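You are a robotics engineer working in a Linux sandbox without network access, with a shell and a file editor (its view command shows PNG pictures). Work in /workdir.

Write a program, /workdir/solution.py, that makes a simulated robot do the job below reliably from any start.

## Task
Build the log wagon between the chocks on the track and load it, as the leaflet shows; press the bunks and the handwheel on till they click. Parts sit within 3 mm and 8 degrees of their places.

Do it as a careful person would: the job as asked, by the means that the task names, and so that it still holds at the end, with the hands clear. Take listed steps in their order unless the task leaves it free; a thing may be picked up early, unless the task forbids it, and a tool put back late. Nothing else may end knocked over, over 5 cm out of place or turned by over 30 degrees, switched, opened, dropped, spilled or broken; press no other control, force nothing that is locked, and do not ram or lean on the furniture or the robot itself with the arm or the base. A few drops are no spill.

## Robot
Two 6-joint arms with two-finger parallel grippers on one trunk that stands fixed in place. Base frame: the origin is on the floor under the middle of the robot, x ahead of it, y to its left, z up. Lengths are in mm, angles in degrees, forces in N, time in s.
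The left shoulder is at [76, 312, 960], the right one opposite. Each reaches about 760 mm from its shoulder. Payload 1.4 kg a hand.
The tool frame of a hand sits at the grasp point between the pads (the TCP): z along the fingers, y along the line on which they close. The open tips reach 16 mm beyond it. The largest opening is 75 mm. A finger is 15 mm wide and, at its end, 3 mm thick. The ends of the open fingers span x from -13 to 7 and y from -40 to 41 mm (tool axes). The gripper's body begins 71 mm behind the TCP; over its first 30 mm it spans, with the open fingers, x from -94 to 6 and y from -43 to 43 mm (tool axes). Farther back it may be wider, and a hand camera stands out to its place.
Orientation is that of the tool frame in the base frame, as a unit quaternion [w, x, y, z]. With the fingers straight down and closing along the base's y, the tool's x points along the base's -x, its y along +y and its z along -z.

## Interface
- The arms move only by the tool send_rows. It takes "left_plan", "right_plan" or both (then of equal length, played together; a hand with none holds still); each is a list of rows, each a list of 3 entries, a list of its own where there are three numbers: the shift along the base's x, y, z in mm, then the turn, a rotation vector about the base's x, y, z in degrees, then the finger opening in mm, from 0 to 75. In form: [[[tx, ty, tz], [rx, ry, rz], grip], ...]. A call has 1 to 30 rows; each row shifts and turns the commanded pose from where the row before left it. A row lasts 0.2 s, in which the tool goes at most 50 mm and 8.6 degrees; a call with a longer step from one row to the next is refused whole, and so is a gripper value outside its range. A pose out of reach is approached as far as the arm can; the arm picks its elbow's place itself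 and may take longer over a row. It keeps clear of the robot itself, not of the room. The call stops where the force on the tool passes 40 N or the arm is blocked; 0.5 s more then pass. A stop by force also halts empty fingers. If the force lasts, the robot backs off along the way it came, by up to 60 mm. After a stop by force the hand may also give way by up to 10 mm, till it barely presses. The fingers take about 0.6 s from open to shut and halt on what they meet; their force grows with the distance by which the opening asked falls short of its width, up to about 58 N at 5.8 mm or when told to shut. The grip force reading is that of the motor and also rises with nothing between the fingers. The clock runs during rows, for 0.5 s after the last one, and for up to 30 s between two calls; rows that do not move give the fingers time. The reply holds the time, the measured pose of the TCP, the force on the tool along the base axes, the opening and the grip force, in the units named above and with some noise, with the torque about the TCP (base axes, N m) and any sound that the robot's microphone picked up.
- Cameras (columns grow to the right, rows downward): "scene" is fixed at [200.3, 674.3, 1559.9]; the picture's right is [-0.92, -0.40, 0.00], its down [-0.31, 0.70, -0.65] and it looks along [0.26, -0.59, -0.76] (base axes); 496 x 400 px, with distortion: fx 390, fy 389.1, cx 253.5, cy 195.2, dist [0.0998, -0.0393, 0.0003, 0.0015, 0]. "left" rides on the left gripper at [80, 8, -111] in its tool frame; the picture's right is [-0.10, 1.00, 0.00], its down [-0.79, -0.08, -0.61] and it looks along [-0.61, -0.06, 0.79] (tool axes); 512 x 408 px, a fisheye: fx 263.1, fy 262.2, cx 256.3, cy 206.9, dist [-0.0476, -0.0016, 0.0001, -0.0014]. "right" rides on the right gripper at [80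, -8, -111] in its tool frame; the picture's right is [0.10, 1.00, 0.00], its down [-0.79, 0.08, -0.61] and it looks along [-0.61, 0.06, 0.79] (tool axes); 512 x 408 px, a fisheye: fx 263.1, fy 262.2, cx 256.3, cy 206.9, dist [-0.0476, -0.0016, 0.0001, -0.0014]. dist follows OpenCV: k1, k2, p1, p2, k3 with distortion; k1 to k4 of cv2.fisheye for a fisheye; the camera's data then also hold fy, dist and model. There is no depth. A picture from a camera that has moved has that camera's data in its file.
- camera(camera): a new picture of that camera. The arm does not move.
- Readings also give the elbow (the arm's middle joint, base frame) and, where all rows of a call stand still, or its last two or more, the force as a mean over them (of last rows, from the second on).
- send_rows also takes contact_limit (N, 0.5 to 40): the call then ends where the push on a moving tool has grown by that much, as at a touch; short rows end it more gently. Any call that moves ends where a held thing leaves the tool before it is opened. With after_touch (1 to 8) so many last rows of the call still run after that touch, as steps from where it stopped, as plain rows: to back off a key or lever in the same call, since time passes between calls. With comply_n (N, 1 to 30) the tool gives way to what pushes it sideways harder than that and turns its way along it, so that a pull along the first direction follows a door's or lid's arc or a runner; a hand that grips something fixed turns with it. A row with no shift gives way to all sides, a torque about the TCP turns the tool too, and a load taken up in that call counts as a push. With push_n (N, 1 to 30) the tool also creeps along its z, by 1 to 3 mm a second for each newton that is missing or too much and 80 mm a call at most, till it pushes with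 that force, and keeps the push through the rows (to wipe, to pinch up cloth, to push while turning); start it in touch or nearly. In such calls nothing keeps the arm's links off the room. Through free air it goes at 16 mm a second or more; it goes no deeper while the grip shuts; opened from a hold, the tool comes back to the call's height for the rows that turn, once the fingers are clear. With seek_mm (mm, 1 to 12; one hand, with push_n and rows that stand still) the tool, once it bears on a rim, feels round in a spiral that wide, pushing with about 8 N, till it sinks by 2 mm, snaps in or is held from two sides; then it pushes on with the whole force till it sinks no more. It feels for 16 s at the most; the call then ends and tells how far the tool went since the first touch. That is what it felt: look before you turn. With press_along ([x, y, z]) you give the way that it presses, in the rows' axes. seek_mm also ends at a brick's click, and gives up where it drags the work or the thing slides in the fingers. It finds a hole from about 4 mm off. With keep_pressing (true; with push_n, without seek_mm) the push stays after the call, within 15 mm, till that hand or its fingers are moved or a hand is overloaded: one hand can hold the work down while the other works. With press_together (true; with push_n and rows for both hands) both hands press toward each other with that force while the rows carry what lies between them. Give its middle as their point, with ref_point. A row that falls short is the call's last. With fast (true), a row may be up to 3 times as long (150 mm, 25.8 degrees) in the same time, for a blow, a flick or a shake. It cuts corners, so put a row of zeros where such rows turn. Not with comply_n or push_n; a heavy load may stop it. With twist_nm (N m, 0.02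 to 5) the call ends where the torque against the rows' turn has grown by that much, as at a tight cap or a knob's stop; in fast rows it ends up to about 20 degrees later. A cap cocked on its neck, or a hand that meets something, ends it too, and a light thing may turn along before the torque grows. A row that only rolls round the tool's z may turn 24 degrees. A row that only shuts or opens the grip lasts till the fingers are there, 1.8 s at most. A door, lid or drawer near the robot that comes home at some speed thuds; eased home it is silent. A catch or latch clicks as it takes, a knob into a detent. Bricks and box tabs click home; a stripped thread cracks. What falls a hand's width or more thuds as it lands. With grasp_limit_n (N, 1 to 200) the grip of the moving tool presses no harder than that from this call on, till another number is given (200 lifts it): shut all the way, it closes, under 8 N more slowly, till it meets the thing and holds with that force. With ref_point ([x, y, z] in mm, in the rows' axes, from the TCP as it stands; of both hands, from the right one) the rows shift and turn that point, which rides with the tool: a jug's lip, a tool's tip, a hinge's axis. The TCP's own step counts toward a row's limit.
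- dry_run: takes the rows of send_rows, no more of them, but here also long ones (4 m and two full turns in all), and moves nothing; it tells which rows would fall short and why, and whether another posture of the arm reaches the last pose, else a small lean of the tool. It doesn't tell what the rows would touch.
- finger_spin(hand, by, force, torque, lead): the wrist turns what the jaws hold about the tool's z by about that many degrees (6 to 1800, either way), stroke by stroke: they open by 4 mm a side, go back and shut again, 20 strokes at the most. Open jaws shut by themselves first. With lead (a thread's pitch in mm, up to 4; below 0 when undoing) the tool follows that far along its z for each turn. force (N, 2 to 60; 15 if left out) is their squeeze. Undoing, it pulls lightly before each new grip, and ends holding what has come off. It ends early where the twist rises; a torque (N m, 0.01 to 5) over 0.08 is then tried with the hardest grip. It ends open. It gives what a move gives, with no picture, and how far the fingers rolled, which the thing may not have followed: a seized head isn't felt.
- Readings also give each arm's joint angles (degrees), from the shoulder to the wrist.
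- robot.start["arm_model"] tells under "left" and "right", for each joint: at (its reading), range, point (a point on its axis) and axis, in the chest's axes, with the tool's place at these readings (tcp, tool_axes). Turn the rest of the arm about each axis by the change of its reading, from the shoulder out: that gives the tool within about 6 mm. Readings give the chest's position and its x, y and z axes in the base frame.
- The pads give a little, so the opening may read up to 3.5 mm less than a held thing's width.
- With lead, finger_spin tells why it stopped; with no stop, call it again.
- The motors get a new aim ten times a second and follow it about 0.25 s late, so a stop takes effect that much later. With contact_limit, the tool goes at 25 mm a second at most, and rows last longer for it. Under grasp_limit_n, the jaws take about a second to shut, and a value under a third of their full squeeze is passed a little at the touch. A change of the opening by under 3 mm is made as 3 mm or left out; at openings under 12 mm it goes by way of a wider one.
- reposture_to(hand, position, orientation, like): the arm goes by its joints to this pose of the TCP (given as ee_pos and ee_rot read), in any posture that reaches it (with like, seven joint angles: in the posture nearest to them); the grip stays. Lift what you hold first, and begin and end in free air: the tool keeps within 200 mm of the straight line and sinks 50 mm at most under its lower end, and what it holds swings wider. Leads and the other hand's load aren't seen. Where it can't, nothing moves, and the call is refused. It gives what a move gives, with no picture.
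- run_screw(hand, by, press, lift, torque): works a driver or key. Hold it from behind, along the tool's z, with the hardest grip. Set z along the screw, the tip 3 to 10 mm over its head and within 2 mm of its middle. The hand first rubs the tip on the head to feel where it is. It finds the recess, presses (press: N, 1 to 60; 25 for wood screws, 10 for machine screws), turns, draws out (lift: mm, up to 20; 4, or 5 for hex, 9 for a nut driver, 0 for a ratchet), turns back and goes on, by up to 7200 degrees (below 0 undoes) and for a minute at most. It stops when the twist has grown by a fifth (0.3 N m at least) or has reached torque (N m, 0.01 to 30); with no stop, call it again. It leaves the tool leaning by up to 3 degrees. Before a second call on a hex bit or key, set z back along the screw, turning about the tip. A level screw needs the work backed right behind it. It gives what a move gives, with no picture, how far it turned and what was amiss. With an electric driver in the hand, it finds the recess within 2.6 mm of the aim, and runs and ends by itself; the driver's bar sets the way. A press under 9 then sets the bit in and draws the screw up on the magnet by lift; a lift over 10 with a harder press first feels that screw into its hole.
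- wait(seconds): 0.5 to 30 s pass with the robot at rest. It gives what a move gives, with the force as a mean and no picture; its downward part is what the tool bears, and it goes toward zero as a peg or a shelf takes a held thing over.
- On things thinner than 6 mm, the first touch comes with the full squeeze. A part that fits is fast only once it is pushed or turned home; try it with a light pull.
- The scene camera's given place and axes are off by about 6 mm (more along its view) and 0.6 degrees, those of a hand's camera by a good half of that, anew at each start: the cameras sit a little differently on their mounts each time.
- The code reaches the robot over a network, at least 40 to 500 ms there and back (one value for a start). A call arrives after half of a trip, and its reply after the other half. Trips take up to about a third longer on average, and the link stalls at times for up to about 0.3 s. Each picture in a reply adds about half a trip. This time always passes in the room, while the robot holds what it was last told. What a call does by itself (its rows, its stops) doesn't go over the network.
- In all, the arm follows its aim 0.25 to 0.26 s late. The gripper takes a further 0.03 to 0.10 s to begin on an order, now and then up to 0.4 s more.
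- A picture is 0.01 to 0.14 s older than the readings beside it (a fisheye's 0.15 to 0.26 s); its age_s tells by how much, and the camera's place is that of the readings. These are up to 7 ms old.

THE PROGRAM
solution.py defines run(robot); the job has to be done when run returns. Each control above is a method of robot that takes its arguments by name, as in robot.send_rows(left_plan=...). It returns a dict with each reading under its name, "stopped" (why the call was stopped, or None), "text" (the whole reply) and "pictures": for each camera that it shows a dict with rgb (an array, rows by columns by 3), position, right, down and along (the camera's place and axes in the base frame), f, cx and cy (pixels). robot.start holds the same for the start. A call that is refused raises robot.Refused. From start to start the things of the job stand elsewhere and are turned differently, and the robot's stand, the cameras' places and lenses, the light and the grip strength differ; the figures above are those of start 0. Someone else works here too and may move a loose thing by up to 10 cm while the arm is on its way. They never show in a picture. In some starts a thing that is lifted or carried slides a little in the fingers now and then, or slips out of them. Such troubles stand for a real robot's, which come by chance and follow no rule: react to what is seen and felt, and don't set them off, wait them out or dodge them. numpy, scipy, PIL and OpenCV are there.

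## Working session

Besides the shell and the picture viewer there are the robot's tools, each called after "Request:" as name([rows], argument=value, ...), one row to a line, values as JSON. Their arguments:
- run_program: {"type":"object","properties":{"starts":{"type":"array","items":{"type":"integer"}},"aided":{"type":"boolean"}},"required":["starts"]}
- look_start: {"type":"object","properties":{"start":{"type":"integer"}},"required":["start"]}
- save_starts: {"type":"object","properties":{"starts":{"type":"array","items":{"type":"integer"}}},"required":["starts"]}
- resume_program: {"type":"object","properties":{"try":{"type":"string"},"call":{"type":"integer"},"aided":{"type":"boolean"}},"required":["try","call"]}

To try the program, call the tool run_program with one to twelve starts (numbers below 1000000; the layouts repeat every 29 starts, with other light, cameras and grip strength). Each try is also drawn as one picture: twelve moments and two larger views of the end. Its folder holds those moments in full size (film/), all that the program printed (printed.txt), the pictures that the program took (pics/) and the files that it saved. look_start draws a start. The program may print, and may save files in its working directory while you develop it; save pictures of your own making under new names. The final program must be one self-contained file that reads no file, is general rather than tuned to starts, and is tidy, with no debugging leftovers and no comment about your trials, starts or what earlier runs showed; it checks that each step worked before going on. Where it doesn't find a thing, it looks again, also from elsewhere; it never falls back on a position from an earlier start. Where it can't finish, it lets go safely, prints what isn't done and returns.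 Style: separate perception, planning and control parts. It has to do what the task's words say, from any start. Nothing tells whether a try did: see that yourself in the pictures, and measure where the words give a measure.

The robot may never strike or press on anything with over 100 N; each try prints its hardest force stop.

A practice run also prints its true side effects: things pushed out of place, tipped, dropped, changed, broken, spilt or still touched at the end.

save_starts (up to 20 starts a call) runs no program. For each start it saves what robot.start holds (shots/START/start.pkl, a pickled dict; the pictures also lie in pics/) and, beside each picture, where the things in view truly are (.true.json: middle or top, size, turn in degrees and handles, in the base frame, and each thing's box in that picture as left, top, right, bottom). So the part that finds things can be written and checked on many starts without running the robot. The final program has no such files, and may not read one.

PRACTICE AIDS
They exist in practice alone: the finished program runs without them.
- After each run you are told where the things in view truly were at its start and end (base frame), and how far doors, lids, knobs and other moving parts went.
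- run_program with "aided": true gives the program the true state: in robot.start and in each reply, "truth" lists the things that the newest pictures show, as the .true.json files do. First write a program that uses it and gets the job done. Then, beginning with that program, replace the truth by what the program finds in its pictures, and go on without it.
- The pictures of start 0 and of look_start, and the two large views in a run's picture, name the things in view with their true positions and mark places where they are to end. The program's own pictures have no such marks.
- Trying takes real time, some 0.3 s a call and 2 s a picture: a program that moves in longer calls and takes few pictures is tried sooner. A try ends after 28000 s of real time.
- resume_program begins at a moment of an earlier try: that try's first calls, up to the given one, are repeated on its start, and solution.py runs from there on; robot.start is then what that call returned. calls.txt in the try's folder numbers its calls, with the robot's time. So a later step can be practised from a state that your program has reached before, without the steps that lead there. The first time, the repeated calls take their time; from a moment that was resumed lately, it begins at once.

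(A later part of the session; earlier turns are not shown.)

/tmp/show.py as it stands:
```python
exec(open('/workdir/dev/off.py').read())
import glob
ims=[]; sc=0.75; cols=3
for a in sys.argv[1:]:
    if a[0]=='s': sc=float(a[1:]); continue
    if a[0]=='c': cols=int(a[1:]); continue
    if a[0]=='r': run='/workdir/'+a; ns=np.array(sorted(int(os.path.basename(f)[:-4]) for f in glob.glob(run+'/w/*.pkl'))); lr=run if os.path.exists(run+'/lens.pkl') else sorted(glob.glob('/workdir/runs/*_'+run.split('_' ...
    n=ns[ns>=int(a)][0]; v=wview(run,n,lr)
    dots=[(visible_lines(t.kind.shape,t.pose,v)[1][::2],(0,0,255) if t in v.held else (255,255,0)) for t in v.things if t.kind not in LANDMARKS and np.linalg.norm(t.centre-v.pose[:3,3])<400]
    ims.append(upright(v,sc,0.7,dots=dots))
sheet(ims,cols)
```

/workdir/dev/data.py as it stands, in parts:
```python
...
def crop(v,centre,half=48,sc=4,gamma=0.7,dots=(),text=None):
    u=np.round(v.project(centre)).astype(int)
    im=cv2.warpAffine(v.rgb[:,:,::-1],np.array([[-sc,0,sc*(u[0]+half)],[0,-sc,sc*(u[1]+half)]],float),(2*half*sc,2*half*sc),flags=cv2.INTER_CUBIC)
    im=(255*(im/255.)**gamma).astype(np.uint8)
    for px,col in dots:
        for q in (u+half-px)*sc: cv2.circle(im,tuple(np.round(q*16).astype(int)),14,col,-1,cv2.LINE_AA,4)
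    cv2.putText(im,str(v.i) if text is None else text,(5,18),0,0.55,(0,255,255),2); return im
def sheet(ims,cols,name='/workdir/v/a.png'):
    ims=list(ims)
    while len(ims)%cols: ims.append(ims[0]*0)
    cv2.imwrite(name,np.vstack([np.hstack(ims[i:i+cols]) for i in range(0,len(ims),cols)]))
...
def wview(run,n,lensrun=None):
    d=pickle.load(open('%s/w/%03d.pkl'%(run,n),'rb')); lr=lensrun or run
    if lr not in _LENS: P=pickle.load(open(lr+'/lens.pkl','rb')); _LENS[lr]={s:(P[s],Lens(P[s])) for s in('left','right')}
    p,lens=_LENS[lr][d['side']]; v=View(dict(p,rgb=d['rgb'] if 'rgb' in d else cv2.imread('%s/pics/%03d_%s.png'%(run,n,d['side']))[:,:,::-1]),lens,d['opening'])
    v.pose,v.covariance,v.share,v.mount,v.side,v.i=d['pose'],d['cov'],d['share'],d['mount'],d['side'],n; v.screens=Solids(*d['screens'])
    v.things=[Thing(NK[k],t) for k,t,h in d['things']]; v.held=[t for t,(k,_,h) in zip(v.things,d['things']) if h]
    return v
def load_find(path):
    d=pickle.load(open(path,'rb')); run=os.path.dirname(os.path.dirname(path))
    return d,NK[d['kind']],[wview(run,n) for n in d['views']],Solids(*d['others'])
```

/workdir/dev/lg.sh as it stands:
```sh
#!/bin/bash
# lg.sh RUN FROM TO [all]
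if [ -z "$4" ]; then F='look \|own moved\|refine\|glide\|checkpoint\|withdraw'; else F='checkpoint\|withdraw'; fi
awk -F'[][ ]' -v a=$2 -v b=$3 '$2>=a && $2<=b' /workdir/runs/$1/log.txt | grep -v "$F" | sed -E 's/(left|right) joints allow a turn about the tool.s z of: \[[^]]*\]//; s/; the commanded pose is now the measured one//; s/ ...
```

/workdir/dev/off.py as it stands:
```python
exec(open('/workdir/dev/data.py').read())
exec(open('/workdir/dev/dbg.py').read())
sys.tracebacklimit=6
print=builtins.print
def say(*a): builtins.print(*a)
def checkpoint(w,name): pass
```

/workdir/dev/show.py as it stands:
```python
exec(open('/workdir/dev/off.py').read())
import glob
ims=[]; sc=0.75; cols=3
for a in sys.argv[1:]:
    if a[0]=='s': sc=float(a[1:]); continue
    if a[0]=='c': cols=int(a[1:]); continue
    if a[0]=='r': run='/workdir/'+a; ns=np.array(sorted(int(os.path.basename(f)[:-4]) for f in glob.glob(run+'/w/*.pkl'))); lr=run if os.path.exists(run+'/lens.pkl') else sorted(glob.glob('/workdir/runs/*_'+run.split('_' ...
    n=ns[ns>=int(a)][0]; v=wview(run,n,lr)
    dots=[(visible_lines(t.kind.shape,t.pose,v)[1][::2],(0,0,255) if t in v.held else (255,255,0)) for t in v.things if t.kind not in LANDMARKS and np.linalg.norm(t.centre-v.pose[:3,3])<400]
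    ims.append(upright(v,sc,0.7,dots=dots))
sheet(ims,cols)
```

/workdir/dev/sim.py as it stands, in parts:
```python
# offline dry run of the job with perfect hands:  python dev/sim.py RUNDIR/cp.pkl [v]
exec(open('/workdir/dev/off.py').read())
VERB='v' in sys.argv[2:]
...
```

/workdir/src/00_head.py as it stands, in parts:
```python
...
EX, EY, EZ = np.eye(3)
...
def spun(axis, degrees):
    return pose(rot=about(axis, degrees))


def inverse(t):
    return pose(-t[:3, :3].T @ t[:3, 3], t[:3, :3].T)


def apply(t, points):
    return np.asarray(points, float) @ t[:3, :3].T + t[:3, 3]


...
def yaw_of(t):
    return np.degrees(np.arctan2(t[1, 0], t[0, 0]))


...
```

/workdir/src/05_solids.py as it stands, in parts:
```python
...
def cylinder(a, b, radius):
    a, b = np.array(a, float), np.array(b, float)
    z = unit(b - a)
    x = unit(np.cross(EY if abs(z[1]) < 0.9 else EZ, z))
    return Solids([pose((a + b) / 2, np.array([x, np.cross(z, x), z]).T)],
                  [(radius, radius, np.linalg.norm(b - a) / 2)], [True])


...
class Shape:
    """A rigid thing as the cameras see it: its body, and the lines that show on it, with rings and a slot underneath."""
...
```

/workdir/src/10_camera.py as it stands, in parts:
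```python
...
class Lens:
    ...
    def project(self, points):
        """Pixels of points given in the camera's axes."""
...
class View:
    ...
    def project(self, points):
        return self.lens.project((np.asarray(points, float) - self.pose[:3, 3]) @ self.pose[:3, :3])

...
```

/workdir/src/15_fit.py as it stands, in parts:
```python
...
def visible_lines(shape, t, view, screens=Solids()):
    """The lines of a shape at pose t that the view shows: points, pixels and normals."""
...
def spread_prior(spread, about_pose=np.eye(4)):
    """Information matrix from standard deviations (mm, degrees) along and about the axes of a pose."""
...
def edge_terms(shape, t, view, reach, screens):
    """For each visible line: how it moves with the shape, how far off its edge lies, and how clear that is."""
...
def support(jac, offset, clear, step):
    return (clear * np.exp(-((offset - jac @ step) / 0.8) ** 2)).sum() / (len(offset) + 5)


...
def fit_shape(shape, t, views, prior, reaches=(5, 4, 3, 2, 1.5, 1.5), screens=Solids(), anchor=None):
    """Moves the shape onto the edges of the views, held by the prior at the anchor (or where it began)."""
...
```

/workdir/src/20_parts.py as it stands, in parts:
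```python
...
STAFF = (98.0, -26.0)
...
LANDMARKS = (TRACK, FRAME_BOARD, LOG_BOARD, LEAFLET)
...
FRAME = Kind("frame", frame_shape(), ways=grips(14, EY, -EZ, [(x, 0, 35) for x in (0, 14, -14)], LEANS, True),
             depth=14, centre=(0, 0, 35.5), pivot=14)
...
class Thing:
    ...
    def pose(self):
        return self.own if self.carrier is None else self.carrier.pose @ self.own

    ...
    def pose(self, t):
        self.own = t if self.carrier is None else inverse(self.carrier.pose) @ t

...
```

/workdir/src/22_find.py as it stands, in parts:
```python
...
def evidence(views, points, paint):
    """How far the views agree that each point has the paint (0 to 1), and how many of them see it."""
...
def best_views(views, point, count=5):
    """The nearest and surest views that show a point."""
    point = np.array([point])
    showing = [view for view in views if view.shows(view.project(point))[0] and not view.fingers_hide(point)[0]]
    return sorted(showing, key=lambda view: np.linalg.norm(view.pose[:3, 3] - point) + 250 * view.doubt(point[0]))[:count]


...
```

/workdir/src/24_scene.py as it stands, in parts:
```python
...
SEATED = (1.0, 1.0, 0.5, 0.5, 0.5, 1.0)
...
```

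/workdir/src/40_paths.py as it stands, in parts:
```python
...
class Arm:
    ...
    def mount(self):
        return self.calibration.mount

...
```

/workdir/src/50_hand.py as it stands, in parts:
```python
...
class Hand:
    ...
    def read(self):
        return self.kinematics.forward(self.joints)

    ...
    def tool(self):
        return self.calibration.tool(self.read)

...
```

```bash
cd /workdir && cat src/16_register.py; W=175 dev/lg.sh 059_start32 737 775 a | grep -E "^[0-9]+ (frame|\(track)" | head -12; rm -f v/a.png; python3 dev/show.py s1.0 c3 runs/059_start32 725 736 737 766 767 774
```

```text
# ======================================================================================================
# Perception: placing each picture in the room
# ======================================================================================================

STEADY = np.diag(np.r_[[0.12] * 3, np.radians([0.03] * 3)] ** 2)


def measure_mount(views, nominal):
    """The camera's pose on the gripper, from the fingers' silhouettes; None if they don't show well."""
    fits, prior = [], spread_prior([4, 4, 4, 0.2, 0.2, 0.2])
    in_tool = [copy.copy(view) for view in views]
    for view in in_tool:
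        view.pose = nominal
    for across, down in itertools.product((-4, 0, 4), repeat=2):
        first = pose(nominal[:3, :2] @ [across, down])
        fits.append(fit_shape(views[0].fingers, first, in_tool, prior, anchor=np.eye(4)))
    best = max(fits, key=lambda fit: fit.support)
    return inverse(best.pose) @ nominal if best.support > 0.5 else None


def combined(prior, information):
    """The covariance left by a prior and a picture, no picture being trusted beyond its own steadiness."""
    return np.linalg.inv(prior + np.linalg.solve(np.eye(6) + information @ STEADY, information))


def register(view, expected, covariance, origin):
    """Places the view by the mat's grid, or else where it was expected. Gives the grid's origin, if known."""
    def turned_to(rot):
        twist = rotvec(rot @ expected[:3, :3].T)
        return nudged(expected, covariance[:, 3:] @ np.linalg.solve(covariance[3:, 3:], twist))

    view.pose, view.covariance, view.share = expected, covariance, 0.0
    marks = grid_marks(view)
    if marks is None:
        return origin
    widths, prior, fits = (4, 3, 2, 1.5, 1, 0.7, 0.5, 0.5), np.linalg.inv(covariance), []
    if origin is not None:
        fits.append((*fit_grid(marks, expected, origin, widths, expected, prior), origin))
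    if not fits or fits[0][2] < 0.75:
        levelled = level_by_lines(marks, expected[:3, :3])
        for rot in (levelled, *(about(axis, 2.5 * s) @ levelled for axis in (EX, EY) for s in (-1, 1))):
            guess, corner = search_grid(marks, turned_to(rot), origin)
            fits.append((*fit_grid(marks, guess, corner, widths, guess, prior / 4), corner))
            if fits[-1][2] > 0.75:
                break
    camera, information, share, corner = max(fits, key=lambda fit: fit[2])
    slip = (turned_to(camera[:3, :3]) - camera)[:2, 3]
    if origin is None:
        corner = corner + slip
    else:
        slip -= wrapped(slip, GRID)
    camera = shifted(camera, np.r_[slip, 0])
    surprise = difference(camera, expected)
    if share < 0.6 or surprise @ prior @ surprise > 150:
        return origin
    view.pose, view.covariance, view.share = camera, combined(prior, information), share
    return corner
737 (track) 0.47/340 0.64/409 sup 0.57 [599.34 44.79 741.53]
737 frame 0.67/475 0.70/203 own moved [ 0.17 -0.26 0.3 -0.08 -0.13 -0.15] at [600.3 44.72 774.92]
740 (track) 0.45/428 0.64/409 sup 0.55 [599.35 44.79 741.52]
740 frame 0.70/426 0.69/203 own moved [-0.19 -0.09 -0.03 0.14 0.09 0.18] at [600.24 44.91 774.88]
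753 (track) 0.45/411 0.61/410 sup 0.53 [599.32 44.81 741.39]
753 frame 0.69/435 0.67/201 own moved [ 0.03 -0.01 0.16 0.01 0.04 -0.03] at [600.2 44.89 774.91]
767 (track) 0.47/473 0.61/408 sup 0.54 [599.36 44.73 741.35]
767 frame 0.70/402 0.68/189 own moved [ 0.03 0.13 -0.11 0.09 0.02 0.01] at [600.38 44.79 774.77]
771 (track) 0.47/484 0.62/408 sup 0.54 [599.33 44.71 741.25]
771 frame 0.68/396 0.71/187 own moved [-0. 0.03 -0. -0.02 -0. -0.02] at [600.37 44.77 774.66]
775 (track) 0.49/302 0.61/409 sup 0.56 [599.32 44.8 741.26]
775 frame 0.72/437 0.66/183 own moved [ 0.26 0.08 0.19 0.02 -0.02 -0.13] at [600.45 44.6 774.86]
```

View /workdir/v/a.png

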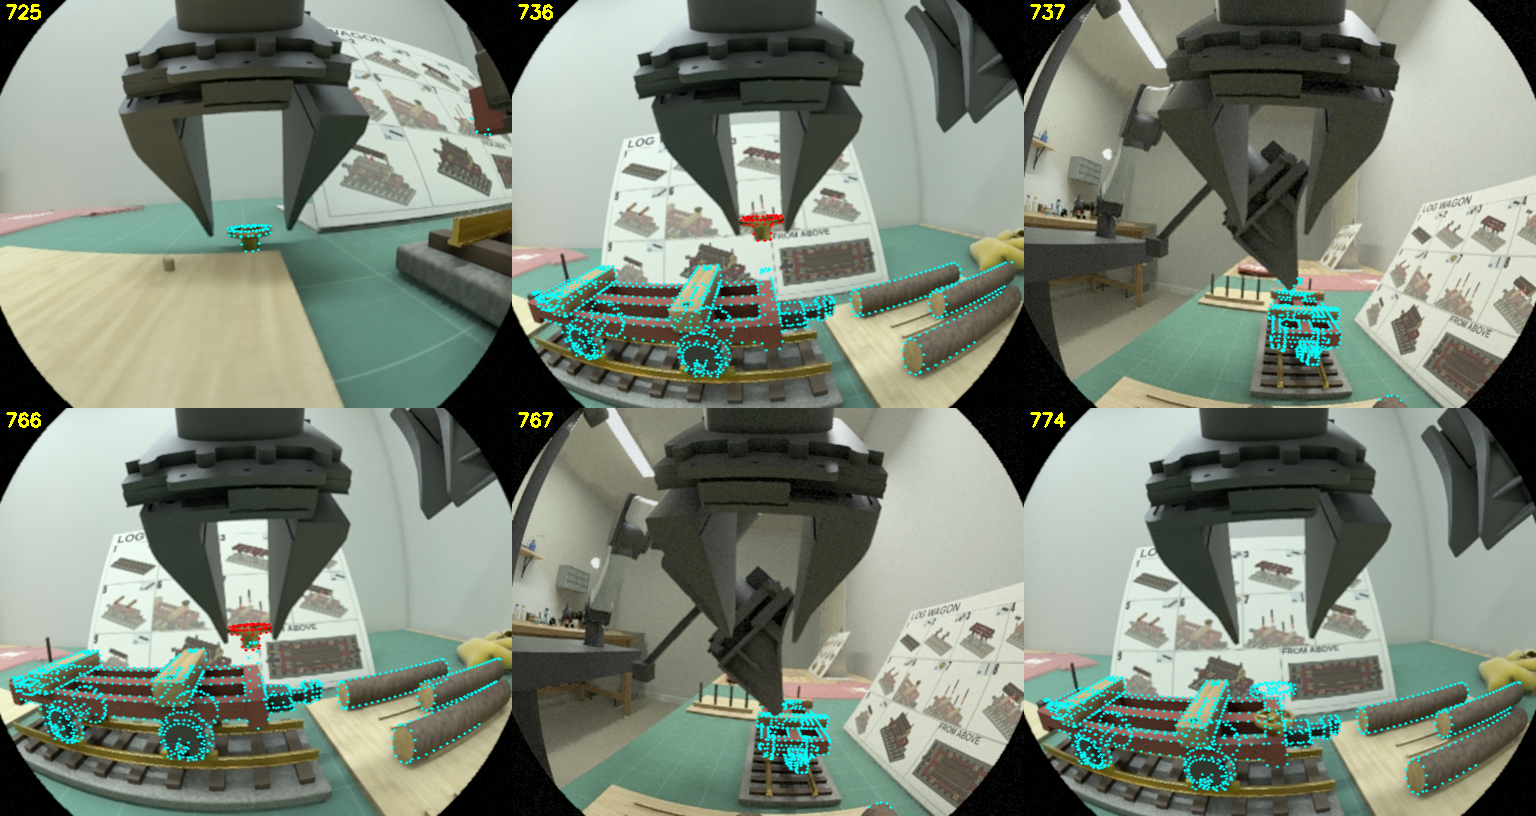

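```bash
cd /workdir && W=175 dev/lg.sh 059_start32 30 232 a | grep -E "refine frame |FIND frame|PLAN frame|^[0-9]+ frame " | head -24; ls runs/059_start32/f | head -30 | tr '\n' ' '
```

```text
39 refine frame board [538.61 321.99 742. ] s0.55 p0.57 up 1.00 5 0.4s
39 refine frame board [486.06 379.23 742. ] s0.28 p0.40 up 1.00 4 0.4s
39 FIND frame board 1 9 views -> [array([538.61, 321.99, 742. ])] 1
39 refine frame [540.38 361.64 785.02] s0.74 p0.87 up 1.00 5 4.5s
39 FIND frame 1 9 views -> [array([540.38, 361.64, 785.02])] 1
146 PLAN frame [540.38 361.64 785.02] left cost 6.8 take [ 0.17 -0.01 -0.98] 30 put [ 0.09 0.15 -0.98] 26 stage [398.55 34.45 742. ] 0.8s
150 frame 0.76/454 own moved [ 0.29 -0.33 -0.06 -0.3 -0.06 -0.02] at [540.64 361.34 749.45]
153 frame 0.78/428 own moved [-0.17 0.23 0.28 0.28 0.09 -0.02] at [540.48 361.57 749.73]
159 frame 0.73/384 own moved [ 0.18 -0.01 0.02 -0. -0.03 -0.05] at [540.64 361.16 749.76]
161 frame 0.71/397 own moved [-0.18 -0.01 -0.11 -0.02 -0.18 -0. ] at [538.21 360.94 777.65]
164 frame 0.73/398 own moved [ 0.17 -0.02 -0.02 0.1 0.14 0.07] at [398.69 36.82 763.34]
166 frame 0.72/398 own moved [ 0. 0.02 0.02 -0.03 -0.01 0.01] at [398.37 33.79 748.05]
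174 frame 0.80/463 own moved [-0.1 0.1 -0.13 -0.17 -0.13 -0.07] at [398.86 34.09 741.87]
174 PLAN frame [398.78 34.2 777.37] left cost 6.8 take [-0.43 -0.75 -0.5 ] 30 put [ 0.03 -0.87 -0.5 ] 22 stage None 0.2s
178 frame 0.63/232 own moved [ 0.05 -0.35 0.04 0.11 0.36 0.19] at [398.91 33.74 741.9 ]
181 frame 0.60/118 own moved [-0.13 -0.64 1.09 -0.52 0.28 0.24] at [398.78 33.11 742.99]
185 frame 0.48/123 own moved [ 0.61 0.11 -0.05 0.22 0.09 0.16] at [399.03 33.42 742.94]
187 frame 0.54/130 own moved [ 0.05 -0.07 0.17 -0.12 0.14 0.41] at [397.92 34.12 771.09]
191 frame 0.42/130 0.71/599 own moved [ 1.57 0.08 0.81 -0.05 0.73 -0.05] at [598.3 48.95 803.58]
194 frame 0.43/124 0.70/623 own moved [-0.21 -0.09 -0.06 0.02 -0.09 0.28] at [598.7 46.45 793.68]
201 frame 0.44/130 0.68/597 own moved [ 0.18 0.02 0.05 0. 0.1 -0.11] at [600.22 43.97 796.67]
217 frame 0.44/115 0.68/601 own moved [-0.16 0. -0.13 -0.05 -0.08 0.25] at [600.66 45.59 784.08]
228 frame 0.47/105 0.67/591 own moved [ 0.04 -0.15 0.03 0.15 0.02 -0.18] at [599.91 44.16 777.19]
232 frame 0.54/232 0.66/698 own moved [-0.31 -1.72 -2.4 -4.95 0.41 -0.21] at [598.26 44.47 774.83]
014_leaflet.pkl 014_track.pkl 039_coupler.pkl 039_frame.pkl 039_frameboard.pkl 039_handwheel.pkl 039_stake.pkl 056_bunk.pkl 056_log.pkl 056_logboard.pkl 056_wheelset.pkl 1049_handwheel.pkl 1063_handwheel.pkl 1155_handwheel.pkl 392_coupler.pkl 789_handwheel.pkl 850_handwheel.pkl 888_handwheel.pkl 922_handwheel.pkl 935_handwheel.pkl 968_handwheel.pkl 
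```

```bash
cd /workdir && cat > /tmp/f1.py <<'E'
import sys; runs=sys.argv[1:]; sys.argv=['x']
exec(open('/workdir/dev/off.py').read())
def say(*a): pass
ims=[]
for r in runs:
    f=sorted(glob.glob(r+'/f/*_frame.pkl'))[0]
    d,kind,views,others=load_find(f)
    if not d['found']: continue
    t=d['found'][0]; near=best_views(views,apply(t,kind.centre))
    out=[]
    for tt in (t,t@spun(EZ,180)):
        pts=apply(tt,[(*STAFF,z) for z in (50,56,62,68)])
        staff=Shape(cylinder((*STAFF,43),(*STAFF,70.8),2.5),1.5)
        ev=evidence(near,pts,'dark'); 
        fit=fit_shape(FRAME.shape,tt,near,spread_prior(SEATED))
        sup=[support(*edge_terms(staff,fit.pose,v,2,others),np.zeros(6)) for v in near]
        out.append('dark %.2f seen %.1f sup %.3f edges %s'%(ev[0].mean(),ev[1].mean(),fit.support,np.round(sup,1)))
        if r==runs[0]: ims+=[crop(v,pts[1],32,4,0.7,[(v.project(pts),(0,0,255))]) for v in near]
    print(r[5:],'yaw %4.0f'%yaw_of(t),' | '.join(out))
sheet(ims,len(ims)//2)
E
rm -f v/a.png; python /tmp/f1.py runs/059_start32 $(ls -d runs/059_* runs/040_* | grep -v start32) 2>&1 | tail -26 | cut -c1-170
```

```text
059_start32 yaw  178 dark 0.12 seen 1.9 sup 0.731 edges [0.  0.  0.  0.1 0.1] | dark 0.15 seen 4.1 sup 0.743 edges [0.7 0.7 0.7 0.7 0.7]
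040_start0 yaw    5 dark 0.35 seen 3.8 sup 0.765 edges [0.7 0.6 0.6 0.7 0.7] | dark 0.18 seen 2.8 sup 0.750 edges [0.  0.  0.1 0.1 0.1]
040_start1 yaw    6 dark 0.38 seen 3.8 sup 0.610 edges [0.6 0.7 0.5 0.1 0.7] | dark 0.03 seen 3.0 sup 0.596 edges [0.  0.1 0.  0.2 0. ]
040_start10 yaw   -7 dark 0.53 seen 3.0 sup 0.811 edges [0.7 0.7 0.7 0.7 0.7] | dark 0.09 seen 2.7 sup 0.790 edges [0.  0.  0.1 0.1 0. ]
040_start13 yaw   -4 dark 0.41 seen 3.7 sup 0.766 edges [0.6 0.7 0.6 0.6 0.8] | dark 0.06 seen 2.7 sup 0.749 edges [0.  0.  0.  0.1 0. ]
040_start2 yaw   -1 dark 0.39 seen 3.3 sup 0.688 edges [0.5 0.5 0.6 0.  0.6] | dark 0.18 seen 3.5 sup 0.672 edges [0.  0.1 0.  0.1 0. ]
040_start24 yaw   -0 dark 0.37 seen 3.5 sup 0.723 edges [0.6 0.7 0.6 0.6 0. ] | dark 0.02 seen 1.9 sup 0.713 edges [0.  0.  0.  0.1 0. ]
040_start26 yaw    2 dark 0.48 seen 3.5 sup 0.700 edges [0.6 0.5 0.5 0.7 0. ] | dark 0.16 seen 2.5 sup 0.690 edges [0.  0.  0.1 0.1 0. ]
040_start3 yaw   -2 dark 0.33 seen 3.6 sup 0.773 edges [0.7 0.6 0.7 0.6 0.7] | dark 0.05 seen 3.6 sup 0.748 edges [0.  0.  0.1 0.1 0. ]
040_start4 yaw   -5 dark 0.58 seen 4.1 sup 0.824 edges [0.7 0.8 0.6 0.7 0.7] | dark 0.06 seen 2.7 sup 0.807 edges [0.  0.  0.  0.1 0. ]
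040_start5 yaw -172 dark 0.14 seen 2.2 sup 0.704 edges [0.1 0.  0.  0.2 0. ] | dark 0.03 seen 3.3 sup 0.716 edges [0.6 0.5 0.6 0.5 0.7]
040_start6 yaw   -0 dark 0.31 seen 4.1 sup 0.669 edges [0.6 0.6 0.5 0.6 0.6] | dark 0.03 seen 2.6 sup 0.657 edges [0.  0.  0.  0.1 0. ]
040_start9 yaw    3 dark 0.58 seen 4.2 sup 0.765 edges [0.8 0.7 0.6 0.6 0.7] | dark 0.07 seen 2.6 sup 0.748 edges [0.  0.  0.  0.2 0.1]
059_start29 yaw    5 dark 0.47 seen 4.0 sup 0.812 edges [0.6 0.7 0.7 0.7 0.8] | dark 0.15 seen 3.5 sup 0.789 edges [0.  0.1 0.  0.1 0.1]
059_start36 yaw   -0 dark 0.34 seen 3.7 sup 0.764 edges [0.6 0.6 0.7 0.7 0.7] | dark 0.01 seen 2.2 sup 0.751 edges [0.  0.  0.  0.  0.2]
059_start37 yaw   -0 dark 0.56 seen 4.2 sup 0.797 edges [0.7 0.7 0.6 0.6 0.7] | dark 0.15 seen 2.1 sup 0.784 edges [0.  0.  0.1 0.  0.1]
059_start38 yaw    3 dark 0.45 seen 4.2 sup 0.783 edges [0.7 0.7 0.7 0.7 0.7] | dark 0.12 seen 2.5 sup 0.765 edges [0.  0.  0.1 0.2 0.1]
059_start39 yaw   -7 dark 0.20 seen 3.5 sup 0.711 edges [0.6 0.5 0.7 0.7 0.6] | dark 0.03 seen 3.5 sup 0.688 edges [0.  0.  0.  0.1 0. ]
059_start40 yaw   -8 dark 0.33 seen 3.9 sup 0.777 edges [0.7 0.7 0.7 0.7 0.7] | dark 0.06 seen 3.6 sup 0.756 edges [0.  0.  0.1 0.1 0. ]
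059_start41 yaw    0 dark 0.46 seen 4.1 sup 0.717 edges [0.6 0.7 0.6 0.6 0.7] | dark 0.01 seen 2.7 sup 0.702 edges [0.  0.  0.  0.2 0. ]
059_start43 yaw   -0 dark 0.54 seen 3.8 sup 0.788 edges [0.7 0.6 0.6 0.7 0.7] | dark 0.02 seen 2.4 sup 0.772 edges [0.  0.  0.  0.1 0. ]
059_start44 yaw   -3 dark 0.68 seen 3.5 sup 0.819 edges [0.7 0.8 0.7 0.7 0. ] | dark 0.17 seen 2.7 sup 0.799 edges [0.  0.  0.  0.  0.3]
059_start53 yaw   -0 dark 0.63 seen 3.5 sup 0.757 edges [0.6 0.6 0.7 0.6 0. ] | dark 0.03 seen 1.9 sup 0.747 edges [0.  0.  0.  0.1 0. ]
059_start55 yaw    2 dark 0.42 seen 2.7 sup 0.796 edges [0.7 0.7 0.6 0.  0. ] | dark 0.17 seen 3.7 sup 0.773 edges [0.2 0.  0.  0.3 0. ]
```

View /workdir/v/a.png

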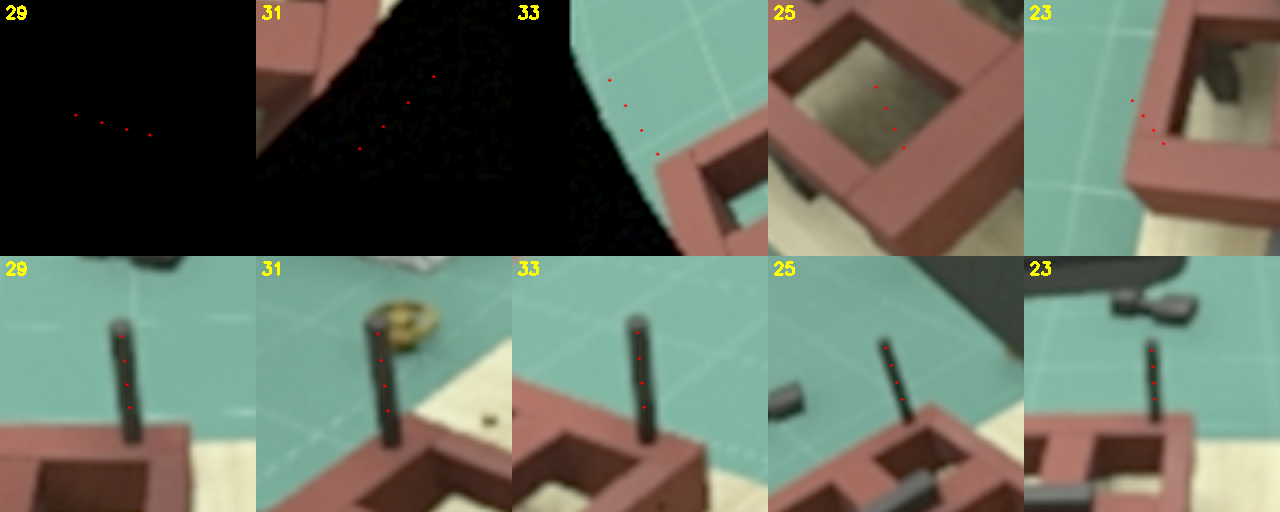

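```bash
cd /workdir && W=165 dev/lg.sh 059_start36 341 520 a | grep -v "(track)" | grep -vE "^[0-9]+ (wheelset|frame) " | cut -c1-165 | head -130
```

```text
341 look 340 left share 0.93 innov [ 0.29 0.01 -0.36 -0.09 -0.07 0.08] doubt 0.27
341 look 341 right share 0.90 innov [-0.12 -0.1 0. 0.01 -0.04 -0.03] doubt 0.38
341 run RESULT frame [ 0.38 -0.34 0.36] 0.3
341 PLAN left coupler [576.1 336.79 755.63] left cost 7.1 take [ 0.16 0.3 -0.94] 34 put [ 0.08 -0.34 -0.94] 26 stage None 4.5s
346 look 346 left share 0.96 innov [-0.75 1.66 0.57 -0.29 -0.2 0.08] doubt 0.24
346 coupler 0.75/115 own moved [ 0.25 -0.01 0.01 -0.33 -0.21 0.17] at [576.31 336.75 749.63]
349 look 349 left share 0.96 innov [ 0.37 -1.38 -0.66 -0.24 0.03 -0.09] doubt 0.21
349 coupler 0.66/115 own moved [ 0.03 -0.04 -0. -0.04 -0.31 0.34] at [576.34 336.71 749.63]
352 glide left left -0.4 off [ 0.31 -0.26] F [ 0.7 -0.1 0.6] 3 calls
353 PRINT left coupler: the fingers shut to 0 mm on the coupler
356 look 356 left share 0.96 innov [ 0.31 0.19 0.07 -0.08 -0.05 -0. ] doubt 0.31
358 look 358 left share 0.95 innov [ 0.1 -1.08 0.93 -0.23 -0.11 0.05] doubt 0.29
360 look 360 left share 0.95 innov [-0.42 0.65 0.36 -0.34 -0.12 -0.06] doubt 0.28
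360 refine coupler [576.45 337. 755.3 ] s0.74 p0.57 up 1.00 3 1.0s
360 FIND coupler 1 3 views -> [array([576.45, 337. , 755.3 ])] 0
360 search [576.45 336.97 749.3 ]
360 PLAN left coupler [576.45 337. 755.3 ] left cost 6.5 take [ 0.3 -0.16 -0.94] 55 put [ 0. 0.34 -0.94] 51 stage [387.12 275.68 742. ] 5.0s
363 look 363 left share 0.95 innov [ 0.51 -0.17 0.62 -0.26 -0.13 0.04] doubt 0.23
363 coupler 0.64/89 own moved [-0.16 -0.19 -0. -0.15 -0.9 -0.38] at [576.29 336.79 749.3 ]
366 look 366 left share 0.93 innov [-0.25 -0.4 0.09 -0.04 0.1 0.05] doubt 0.22
366 coupler 0.70/89 own moved [ 0.16 0.12 0. -0.53 -1.03 0.92] at [576.45 336.9 749.3 ]
370 glide left left -0.5 off [-1.07 -1.02] F [1.1 0.2 1.6] 4 calls
372 look 372 left share 0.94 innov [ 0.16 0.22 0.48 0.03 -0.03 0.03] doubt 0.22
372 coupler 0.50/86 own moved [ 1.41 -2.38 0.83 0.11 0.21 0.17] at [577.43 333.74 750.13]
374 look 374 left share 0.96 innov [-0.58 0. -1.03 0. 0.08 -0. ] doubt 0.22
374 coupler 0.63/106 own moved [ 0.19 -0.02 -0.94 0.11 3.95 0.15] at [575.87 333.93 773.21]
374 take opening 38.9
377 look 377 left share 0.93 innov [-0.68 1.76 -0.71 -0.48 -0.19 0.12] doubt 0.25
377 coupler 0.60/126 own moved [ 0.04 0.09 0.11 -0.4 -0.18 0.39] at [386.91 277.02 766.35]
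379 look 379 left share 0.96 innov [-0.41 0.39 -0.17 0.09 0.09 -0.15] doubt 0.23
379 coupler 0.58/125 own moved [-0.03 -0.12 0.14 -0.03 -0.66 -0.37] at [387.3 276.05 747.96]
382 glide left left 0.1 off [-0.49 0.73] F [-2.1 1.4 1.3] 3 calls
384 let_go [-0.6 0.7 -1.3]
385 look 385 left share 0.95 innov [ 0.66 -0.35 -0.25 -0.17 -0.15 0.1 ] doubt 0.24
385 coupler 0.62/142 own moved [ 0.3 -2.72 -0.16 -0.99 0.36 0.62] at [386.93 273.69 741.84]
385 set_down None
385 PLAN left coupler [386.96 273.79 747.84] left cost 5.9 take [-0.01 -0.02 -1. ] 34 put [ 0.09 -0. -1. ] 26 stage None 0.2s
388 look 388 left share 0.94 innov [-0. 0.12 -0.37 -0.19 -0.18 -0.03] doubt 0.27
388 coupler 0.66/125 own moved [ 0.03 0.9 0. -0.03 -0.78 -0.27] at [386.96 274.59 741.85]
391 look 391 left share 0.92 innov [ 0.41 0.54 -0.02 -0.02 -0.07 0.13] doubt 0.24
391 coupler 0.63/124 own moved [-0.25 -0.02 -0.01 -0.04 0.2 -0.36] at [386.71 274.57 741.84]
394 glide left left -0.1 off [0.68 0.32] F [-0.3 0. 1.2] 3 calls
395 PRINT left coupler: the fingers shut to 0 mm on the coupler
398 look 398 left share 0.98 innov [ 0.13 -0.43 0.56 0.09 0.02 -0.13] doubt 0.25
400 look 400 left share 0.94 innov [ 0.23 -1.41 0.79 -0.12 -0.05 0.14] doubt 0.45
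402 look 402 left share 0.96 innov [-0.01 1.05 -0.22 -0.18 0.11 -0.09] doubt 0.33
402 refine coupler [386.77 273.4 747.62] s0.68 p0.47 up 1.00 3 0.9s
402 FIND coupler 1 3 views -> [array([386.77, 273.4 , 747.62])] 0
402 search [386.75 273.33 741.62]
402 PLAN left coupler [386.77 273.4 747.62] left cost 6.3 take [-0. -0.35 -0.94] 19 put [ 0.34 -0. -0.94] 20 stage None 3.6s
405 look 405 left share 0.91 innov [-0.16 -0.4 0.08 -0.01 -0.17 0.13] doubt 0.29
405 coupler 0.66/129 own moved [ 0.21 0.22 -0.01 -0.67 0.07 0.11] at [386.96 273.54 741.6 ]
408 look 408 left share 0.90 innov [-0.29 -0.28 -0.07 0.04 0.16 -0.04] doubt 0.25
408 coupler 0.56/130 own moved [-0.09 -0.27 0.02 -0.89 0.25 0.5 ] at [386.86 273.27 741.62]
411 glide left left -0.4 off [ 0.04 -0.02] F [-1.6 -0.5 1. ] 3 calls
412 PRINT left coupler: the fingers shut to 0 mm on the coupler
415 look 415 left share 0.98 innov [ 0.29 0.15 -0. -0.1 -0.08 0.1 ] doubt 0.26
417 look 417 left share 0.93 innov [ 0.13 -0.43 0.28 -0.05 -0.02 0.35] doubt 0.45
419 look 419 left share 0.97 innov [ 0.64 0.71 -0.19 -0.2 -0.11 -0.1 ] doubt 0.33
419 refine coupler [386.8 273.38 747.58] s0.69 p0.47 up 1.00 3 0.9s
419 FIND coupler 1 3 views -> [array([386.8 , 273.38, 747.58])] 0
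419 search [386.77 273.32 741.58]
419 PLAN left coupler [386.8 273.38 747.58] left cost 7.2 take [-0. -0.65 -0.76] 19 put [ 0.64 0. -0.77] 20 stage None 4.2s
423 look 423 left share 0.91 innov [ 0.81 -0.85 0.02 0.14 -0.26 0.12] doubt 0.30
423 coupler 0.59/134 own moved [ 0.11 0.2 -0.02 -0.21 -0.21 0.31] at [386.88 273.52 741.56]
426 look 426 left share 0.89 innov [-0.66 -0.64 0.2 -0.01 0.25 -0.09] doubt 0.28
426 coupler 0.60/133 own moved [-0.02 -0.08 0.01 -0.08 -0.75 0.6 ] at [386.86 273.44 741.57]
429 glide left left -0.0 off [-0.07 -0.45] F [-2.9 -1.4 0.9] 3 calls
430 PRINT left coupler: the fingers shut to 0 mm on the coupler
433 look 433 left share 0.97 innov [ 0.4 0.08 0.01 -0.1 -0.08 0.11] doubt 0.26
435 look 435 left share 0.93 innov [ 0.27 -0.91 0.56 -0.07 -0.02 0.05] doubt 0.44
437 look 437 left share 0.97 innov [ 0.44 1.04 -0.29 -0.08 -0.06 -0.05] doubt 0.33
437 refine coupler [386.77 273.33 747.57] s0.67 p0.48 up 1.00 3 0.9s
437 FIND coupler 1 3 views -> [array([386.77, 273.33, 747.57])] 0
437 search [386.75 273.27 741.57]
437 PLAN left coupler [386.77 273.33 747.57] left cost 6.5 take [ 0.34 -0.01 -0.94] 34 put [ 0.3 0.17 -0.94] 30 stage [387.12 125.68 742. ] 5.0s
440 look 440 left share 0.92 innov [ 0.95 0.06 -0.19 -0.08 -0.02 -0.21] doubt 0.29
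440 coupler 0.72/123 own moved [-0.15 0.26 -0.01 0.48 -0.12 0.03] at [386.6 273.53 741.57]
443 look 443 left share 0.87 innov [ 0.36 0.21 -0.23 0.02 -0. 0.03] doubt 0.27
443 coupler 0.72/117 own moved [ 0.32 0.16 0.02 -0.11 0.27 -0.2 ] at [386.92 273.69 741.59]
446 glide left left 0.1 off [0.64 0.62] F [-0.5 -0.5 2.4] 3 calls
448 look 448 left share 0.89 innov [-0.23 -0.34 -0.08 -0.04 -0.04 0.07] doubt 0.26
448 coupler 0.68/99 own moved [ 0.99 -2.21 0.35 1.25 1.43 0.37] at [387.91 272.05 741.94]
450 look 450 left share 0.93 innov [-0.12 0.36 0.13 0.02 0.06 0.07] doubt 0.26
450 coupler 0.64/99 own moved [ 0.02 0. -0.04 0.15 0.17 0.16] at [387.88 271.62 765.66]
450 take opening 16.7
452 look 452 left share 0.91 innov [-0.27 0.87 -0.88 0.47 0.09 0.15] doubt 0.29
452 coupler 0.67/99 own moved [ 0.03 -0.02 0.18 0.04 -0.42 0.2 ] at [387.77 128.14 765.67]
454 look 454 left share 0.89 innov [ 0.29 0.11 -0.24 -0.02 -0.04 -0. ] doubt 0.27
454 coupler 0.66/99 own moved [-0.03 -0. -0.06 0.08 0.02 -0.2 ] at [386.93 125.41 746.97]
458 glide left left -0.0 off [-0.2 -0.47] F [-1. 0.8 4.2] 4 calls
460 let_go [ 0.2 -0.5 -0.9]
461 look 461 left share 0.88 innov [-0.09 0.06 0.26 0.08 -0.07 -0.03] doubt 0.27
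461 coupler 0.69/123 own moved [-0.01 0.38 0.01 -0.03 0.21 0.68] at [386.91 125.6 742.01]
461 set_down None
461 PLAN left coupler [386.93 125.6 748.01] left cost 5.9 take [-0. -0. -1.] 34 put [ 0.09 -0. -1. ] 26 stage None 0.2s
464 look 464 left share 0.88 innov [-0.03 0.06 -0.32 0.29 -0.25 0.13] doubt 0.28
464 coupler 0.68/125 own moved [ 0.33 0.17 0.01 -0.11 -0.07 -0.09] at [387.24 125.76 742.02]
467 look 467 left share 0.85 innov [ 0.23 0.38 0.09 -0.06 -0. -0.01] doubt 0.24
467 coupler 0.69/124 own moved [-0.08 -0.06 -0. -0.12 -0.01 0.07] at [387.17 125.71 742.02]
471 glide left left -0.7 off [0.01 0.29] F [-0.8 0.1 1.5] 4 calls
473 look 473 left share 0.91 innov [-0.31 0.27 -0.26 -0.01 0.01 -0.02] doubt 0.23
473 coupler 0.55/106 own moved [ 0.93 -1.22 0.04 0.93 -0.1 -0.03] at [388.11 124.46 742.06]
475 look 475 left share 0.91 innov [ 0.31 -0.28 0.06 0.01 0. -0.06] doubt 0.25
475 coupler 0.55/106 own moved [-0.01 -0.05 -0.13 0.08 0.17 -0.01] at [388.2 124.54 765.03]
475 take opening 16.7
476 >> send_rows {} stopped in row 7 (left hand): the held thing left the tool / stopped in row 7 (left hand): the held thing left the tool; the commanded pose is no
476 PRINT left coupler: the left arm was stopped: stopped in row 7 (left hand): the held thing left the tool
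478 look 478 left share 0.98 innov [ 0.29 0.69 0.17 0.06 0. -0.05] doubt 0.27
480 look 480 left share 0.97 innov [ 0.02 0.21 0.24 0.15 -0.11 0.1 ] doubt 0.32
482 look 482 left share 0.97 innov [ 0.84 0.49 -0.03 0.22 0.06 -0.12] doubt 0.27
482 FIND coupler 1 3 views -> [] 1
482 refine coupler [446.78 121.45 747.71] s0.75 p0.52 up 1.00 3 0.8s
482 refine coupler [446.78 121.45 747.72] s0.75 p0.52 up 1.00 3 2.0s
482 FIND coupler 1 3 views -> [array([446.78, 121.45, 747.72])] 0
482 search [446.93 121.36 741.72]
482 PLAN left coupler [446.78 121.45 747.72] left cost 6.3 take [ 0.33 -0.16 -0.93] 19 put [ 0.34 0. -0.94] 20 stage None 4.9s
485 look 485 left share 0.96 innov [ 0.74 0.66 -0.44 0.14 -0.15 -0.09] doubt 0.22
485 coupler 0.64/136 own moved [-0.4 0.35 -0.03 -0.09 -0.03 -0.04] at [446.53 121.71 741.7 ]
488 look 488 left share 0.93 innov [-0.39 0.14 -0.2 -0.03 0.02 0.11] doubt 0.20
488 coupler 0.57/128 own moved [ 0.14 -0.05 0.01 0.18 -0.58 0.54] at [446.67 121.66 741.71]
491 glide left left 0.2 off [0.59 0.12] F [-0.4 -0.8 1.8] 3 calls
492 PRINT left coupler: the fingers shut to 0 mm on the coupler
495 look 495 left share 0.98 innov [-0.07 0.55 -0.02 0.21 0.03 0.04] doubt 0.26
497 look 497 left share 0.96 innov [ 0.22 0.03 -0. 0.29 -0.18 0.18] doubt 0.34
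499 look 499 left share 0.97 innov [ 0.59 0.44 -0.45 0.39 -0.02 0.04] doubt 0.27
499 refine coupler [446.78 121.37 747.69] s0.73 p0.50 up 1.00 3 1.0s
499 FIND coupler 1 3 views -> [array([446.78, 121.37, 747.69])] 0
499 search [446.92 121.25 741.69]
499 PLAN left coupler [446.78 121.37 747.69] left cost 7.2 take [ 0.6 -0.28 -0.75] 19 put [ 0.64 0. -0.77] 20 stage None 6.3s
```

```bash
cd /workdir && cat src/12_fingers.py; cat > /tmp/m1.py <<'E'
import sys; a=sys.argv[1:]; sys.argv=['x']
exec(open('/workdir/dev/off.py').read())
run=a[0]; ims=[]
for n in map(int,a[1:]):
    v=wview(run,n); tool=v.pose@inverse(v.mount)
    near=[t for t in v.things if t.kind not in LANDMARKS and np.linalg.norm(t.centre-tool[:3,3])<60]
    dots=[(visible_lines(t.kind.shape,t.pose,v)[1],(0,0,255) if t in v.held else (255,255,0)) for t in near]+[(visible_lines(v.fingers,tool,v)[1],(0,255,255))]
    ims.append(crop(v,apply(tool,(0,0,5)),80,2.4,0.7,dots) if 0 else crop(v,apply(tool,(0,0,0)),64,3,0.7,dots))
print(v.mount.round(3))
sheet(ims,4)
E
rm -f v/a.png; python /tmp/m1.py runs/059_start36 349 356 372 391 408 448 473 475 2>&1 | tail -5
```

```text
class Fingers:
    """The two fingers as their own camera sees them, in the tool's axes."""

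    # Straight stretches of a finger's silhouette: two ends as (x, distance from the pad's plane, z), and a count.
    STRETCHES = (((-10.7, -0.1, 9.0), (-30.5, 0.85, -12.2), 14), ((6.7, 3.1, 11.6), (6.4, 6.9, -9.5), 8),
                 ((6.3, 8.9, -15.8), (6.4, 19.8, -42.2), 10), ((5.9, 1.1, 15.5), (5.9, 1.4, 15.5), 2))
    # The finger's section at several z: the x of its slanted edge, and its thickness.
    Z = (-62.0, -52.0, -42.0, -27.0, -12.0, 11.0, 16.0)
    BACK = (-95.0, -95.0, -77.0, -50.0, -31.0, -9.5, -4.5)
    THICK = (26.0, 24.0, 20.0, 13.6, 7.4, 3.2, 2.4)
    FRONT = 6.5

    def __init__(self, opening):
        self.opening = opening

    @property
    def body(self):
        levels = (16, 11, 4, -4, -12, -20, -27, -35, -42, -52, -62)
        return union(box((np.interp((a + b) / 2, self.Z, self.BACK), self.FRONT),
                         side * (self.opening / 2 + np.array([0, np.interp((a + b) / 2, self.Z, self.THICK)])), (a, b))
                     for a, b in zip(levels, levels[1:]) for side in SIDES)

    def outline(self, eye):
        points, tangents = [], []
        for side, (a, b, count) in itertools.product((-1, 1), self.STRETCHES):
            a, b = (np.array([x, side * (y + self.opening / 2), z]) for x, y, z in (a, b))
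            points.append(np.linspace(a, b, count))
            tangents.append(np.tile(unit(b - a), (count, 1)))
        return np.concatenate(points), np.concatenate(tangents)

    def hide(self, points, eye, margin=1.2):
        """Whether the fingers or the gripper's body stand between the eye and each point."""
        hidden = np.zeros(len(points), bool)
        if not len(points):
            return hidden
        sight = points - eye
        with np.errstate(divide="ignore", invalid="ignore"):
            shares = [(self.FRONT - eye[0]) / sight[:, 0]]
            shares += [(side * (self.opening / 2 + 0.3) - eye[1]) / sight[:, 1] for side in (-1, 1)]
            for k, share in enumerate(shares):
                x, y, z = (eye + share[:, None] * sight).T
                ahead = (share > 0) & (share < 1)
                pad = margin if k == 0 else 0.0
                off = np.abs(y) - self.opening / 2
                hidden |= (ahead & (z < self.Z[-1] + margin) & (x < self.FRONT + margin) & (off > -pad)
                           & (x > np.interp(z, self.Z, self.BACK) - 3 * margin)
                           & (off < np.interp(z, self.Z, self.THICK) + margin))
                if k == 0:
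                    hidden |= ahead & (z < self.Z[0] + 4) & (np.abs(y) < self.opening / 2 + 40)
        return hidden | (sight[:, 2] < -0.5 * sight[:, 0])


[[  -0.1    -0.79   -0.61   79.33]
 [   0.99   -0.08   -0.06    1.93]
 [   0.     -0.61    0.79 -111.76]
 [   0.      0.      0.      1.  ]]
```

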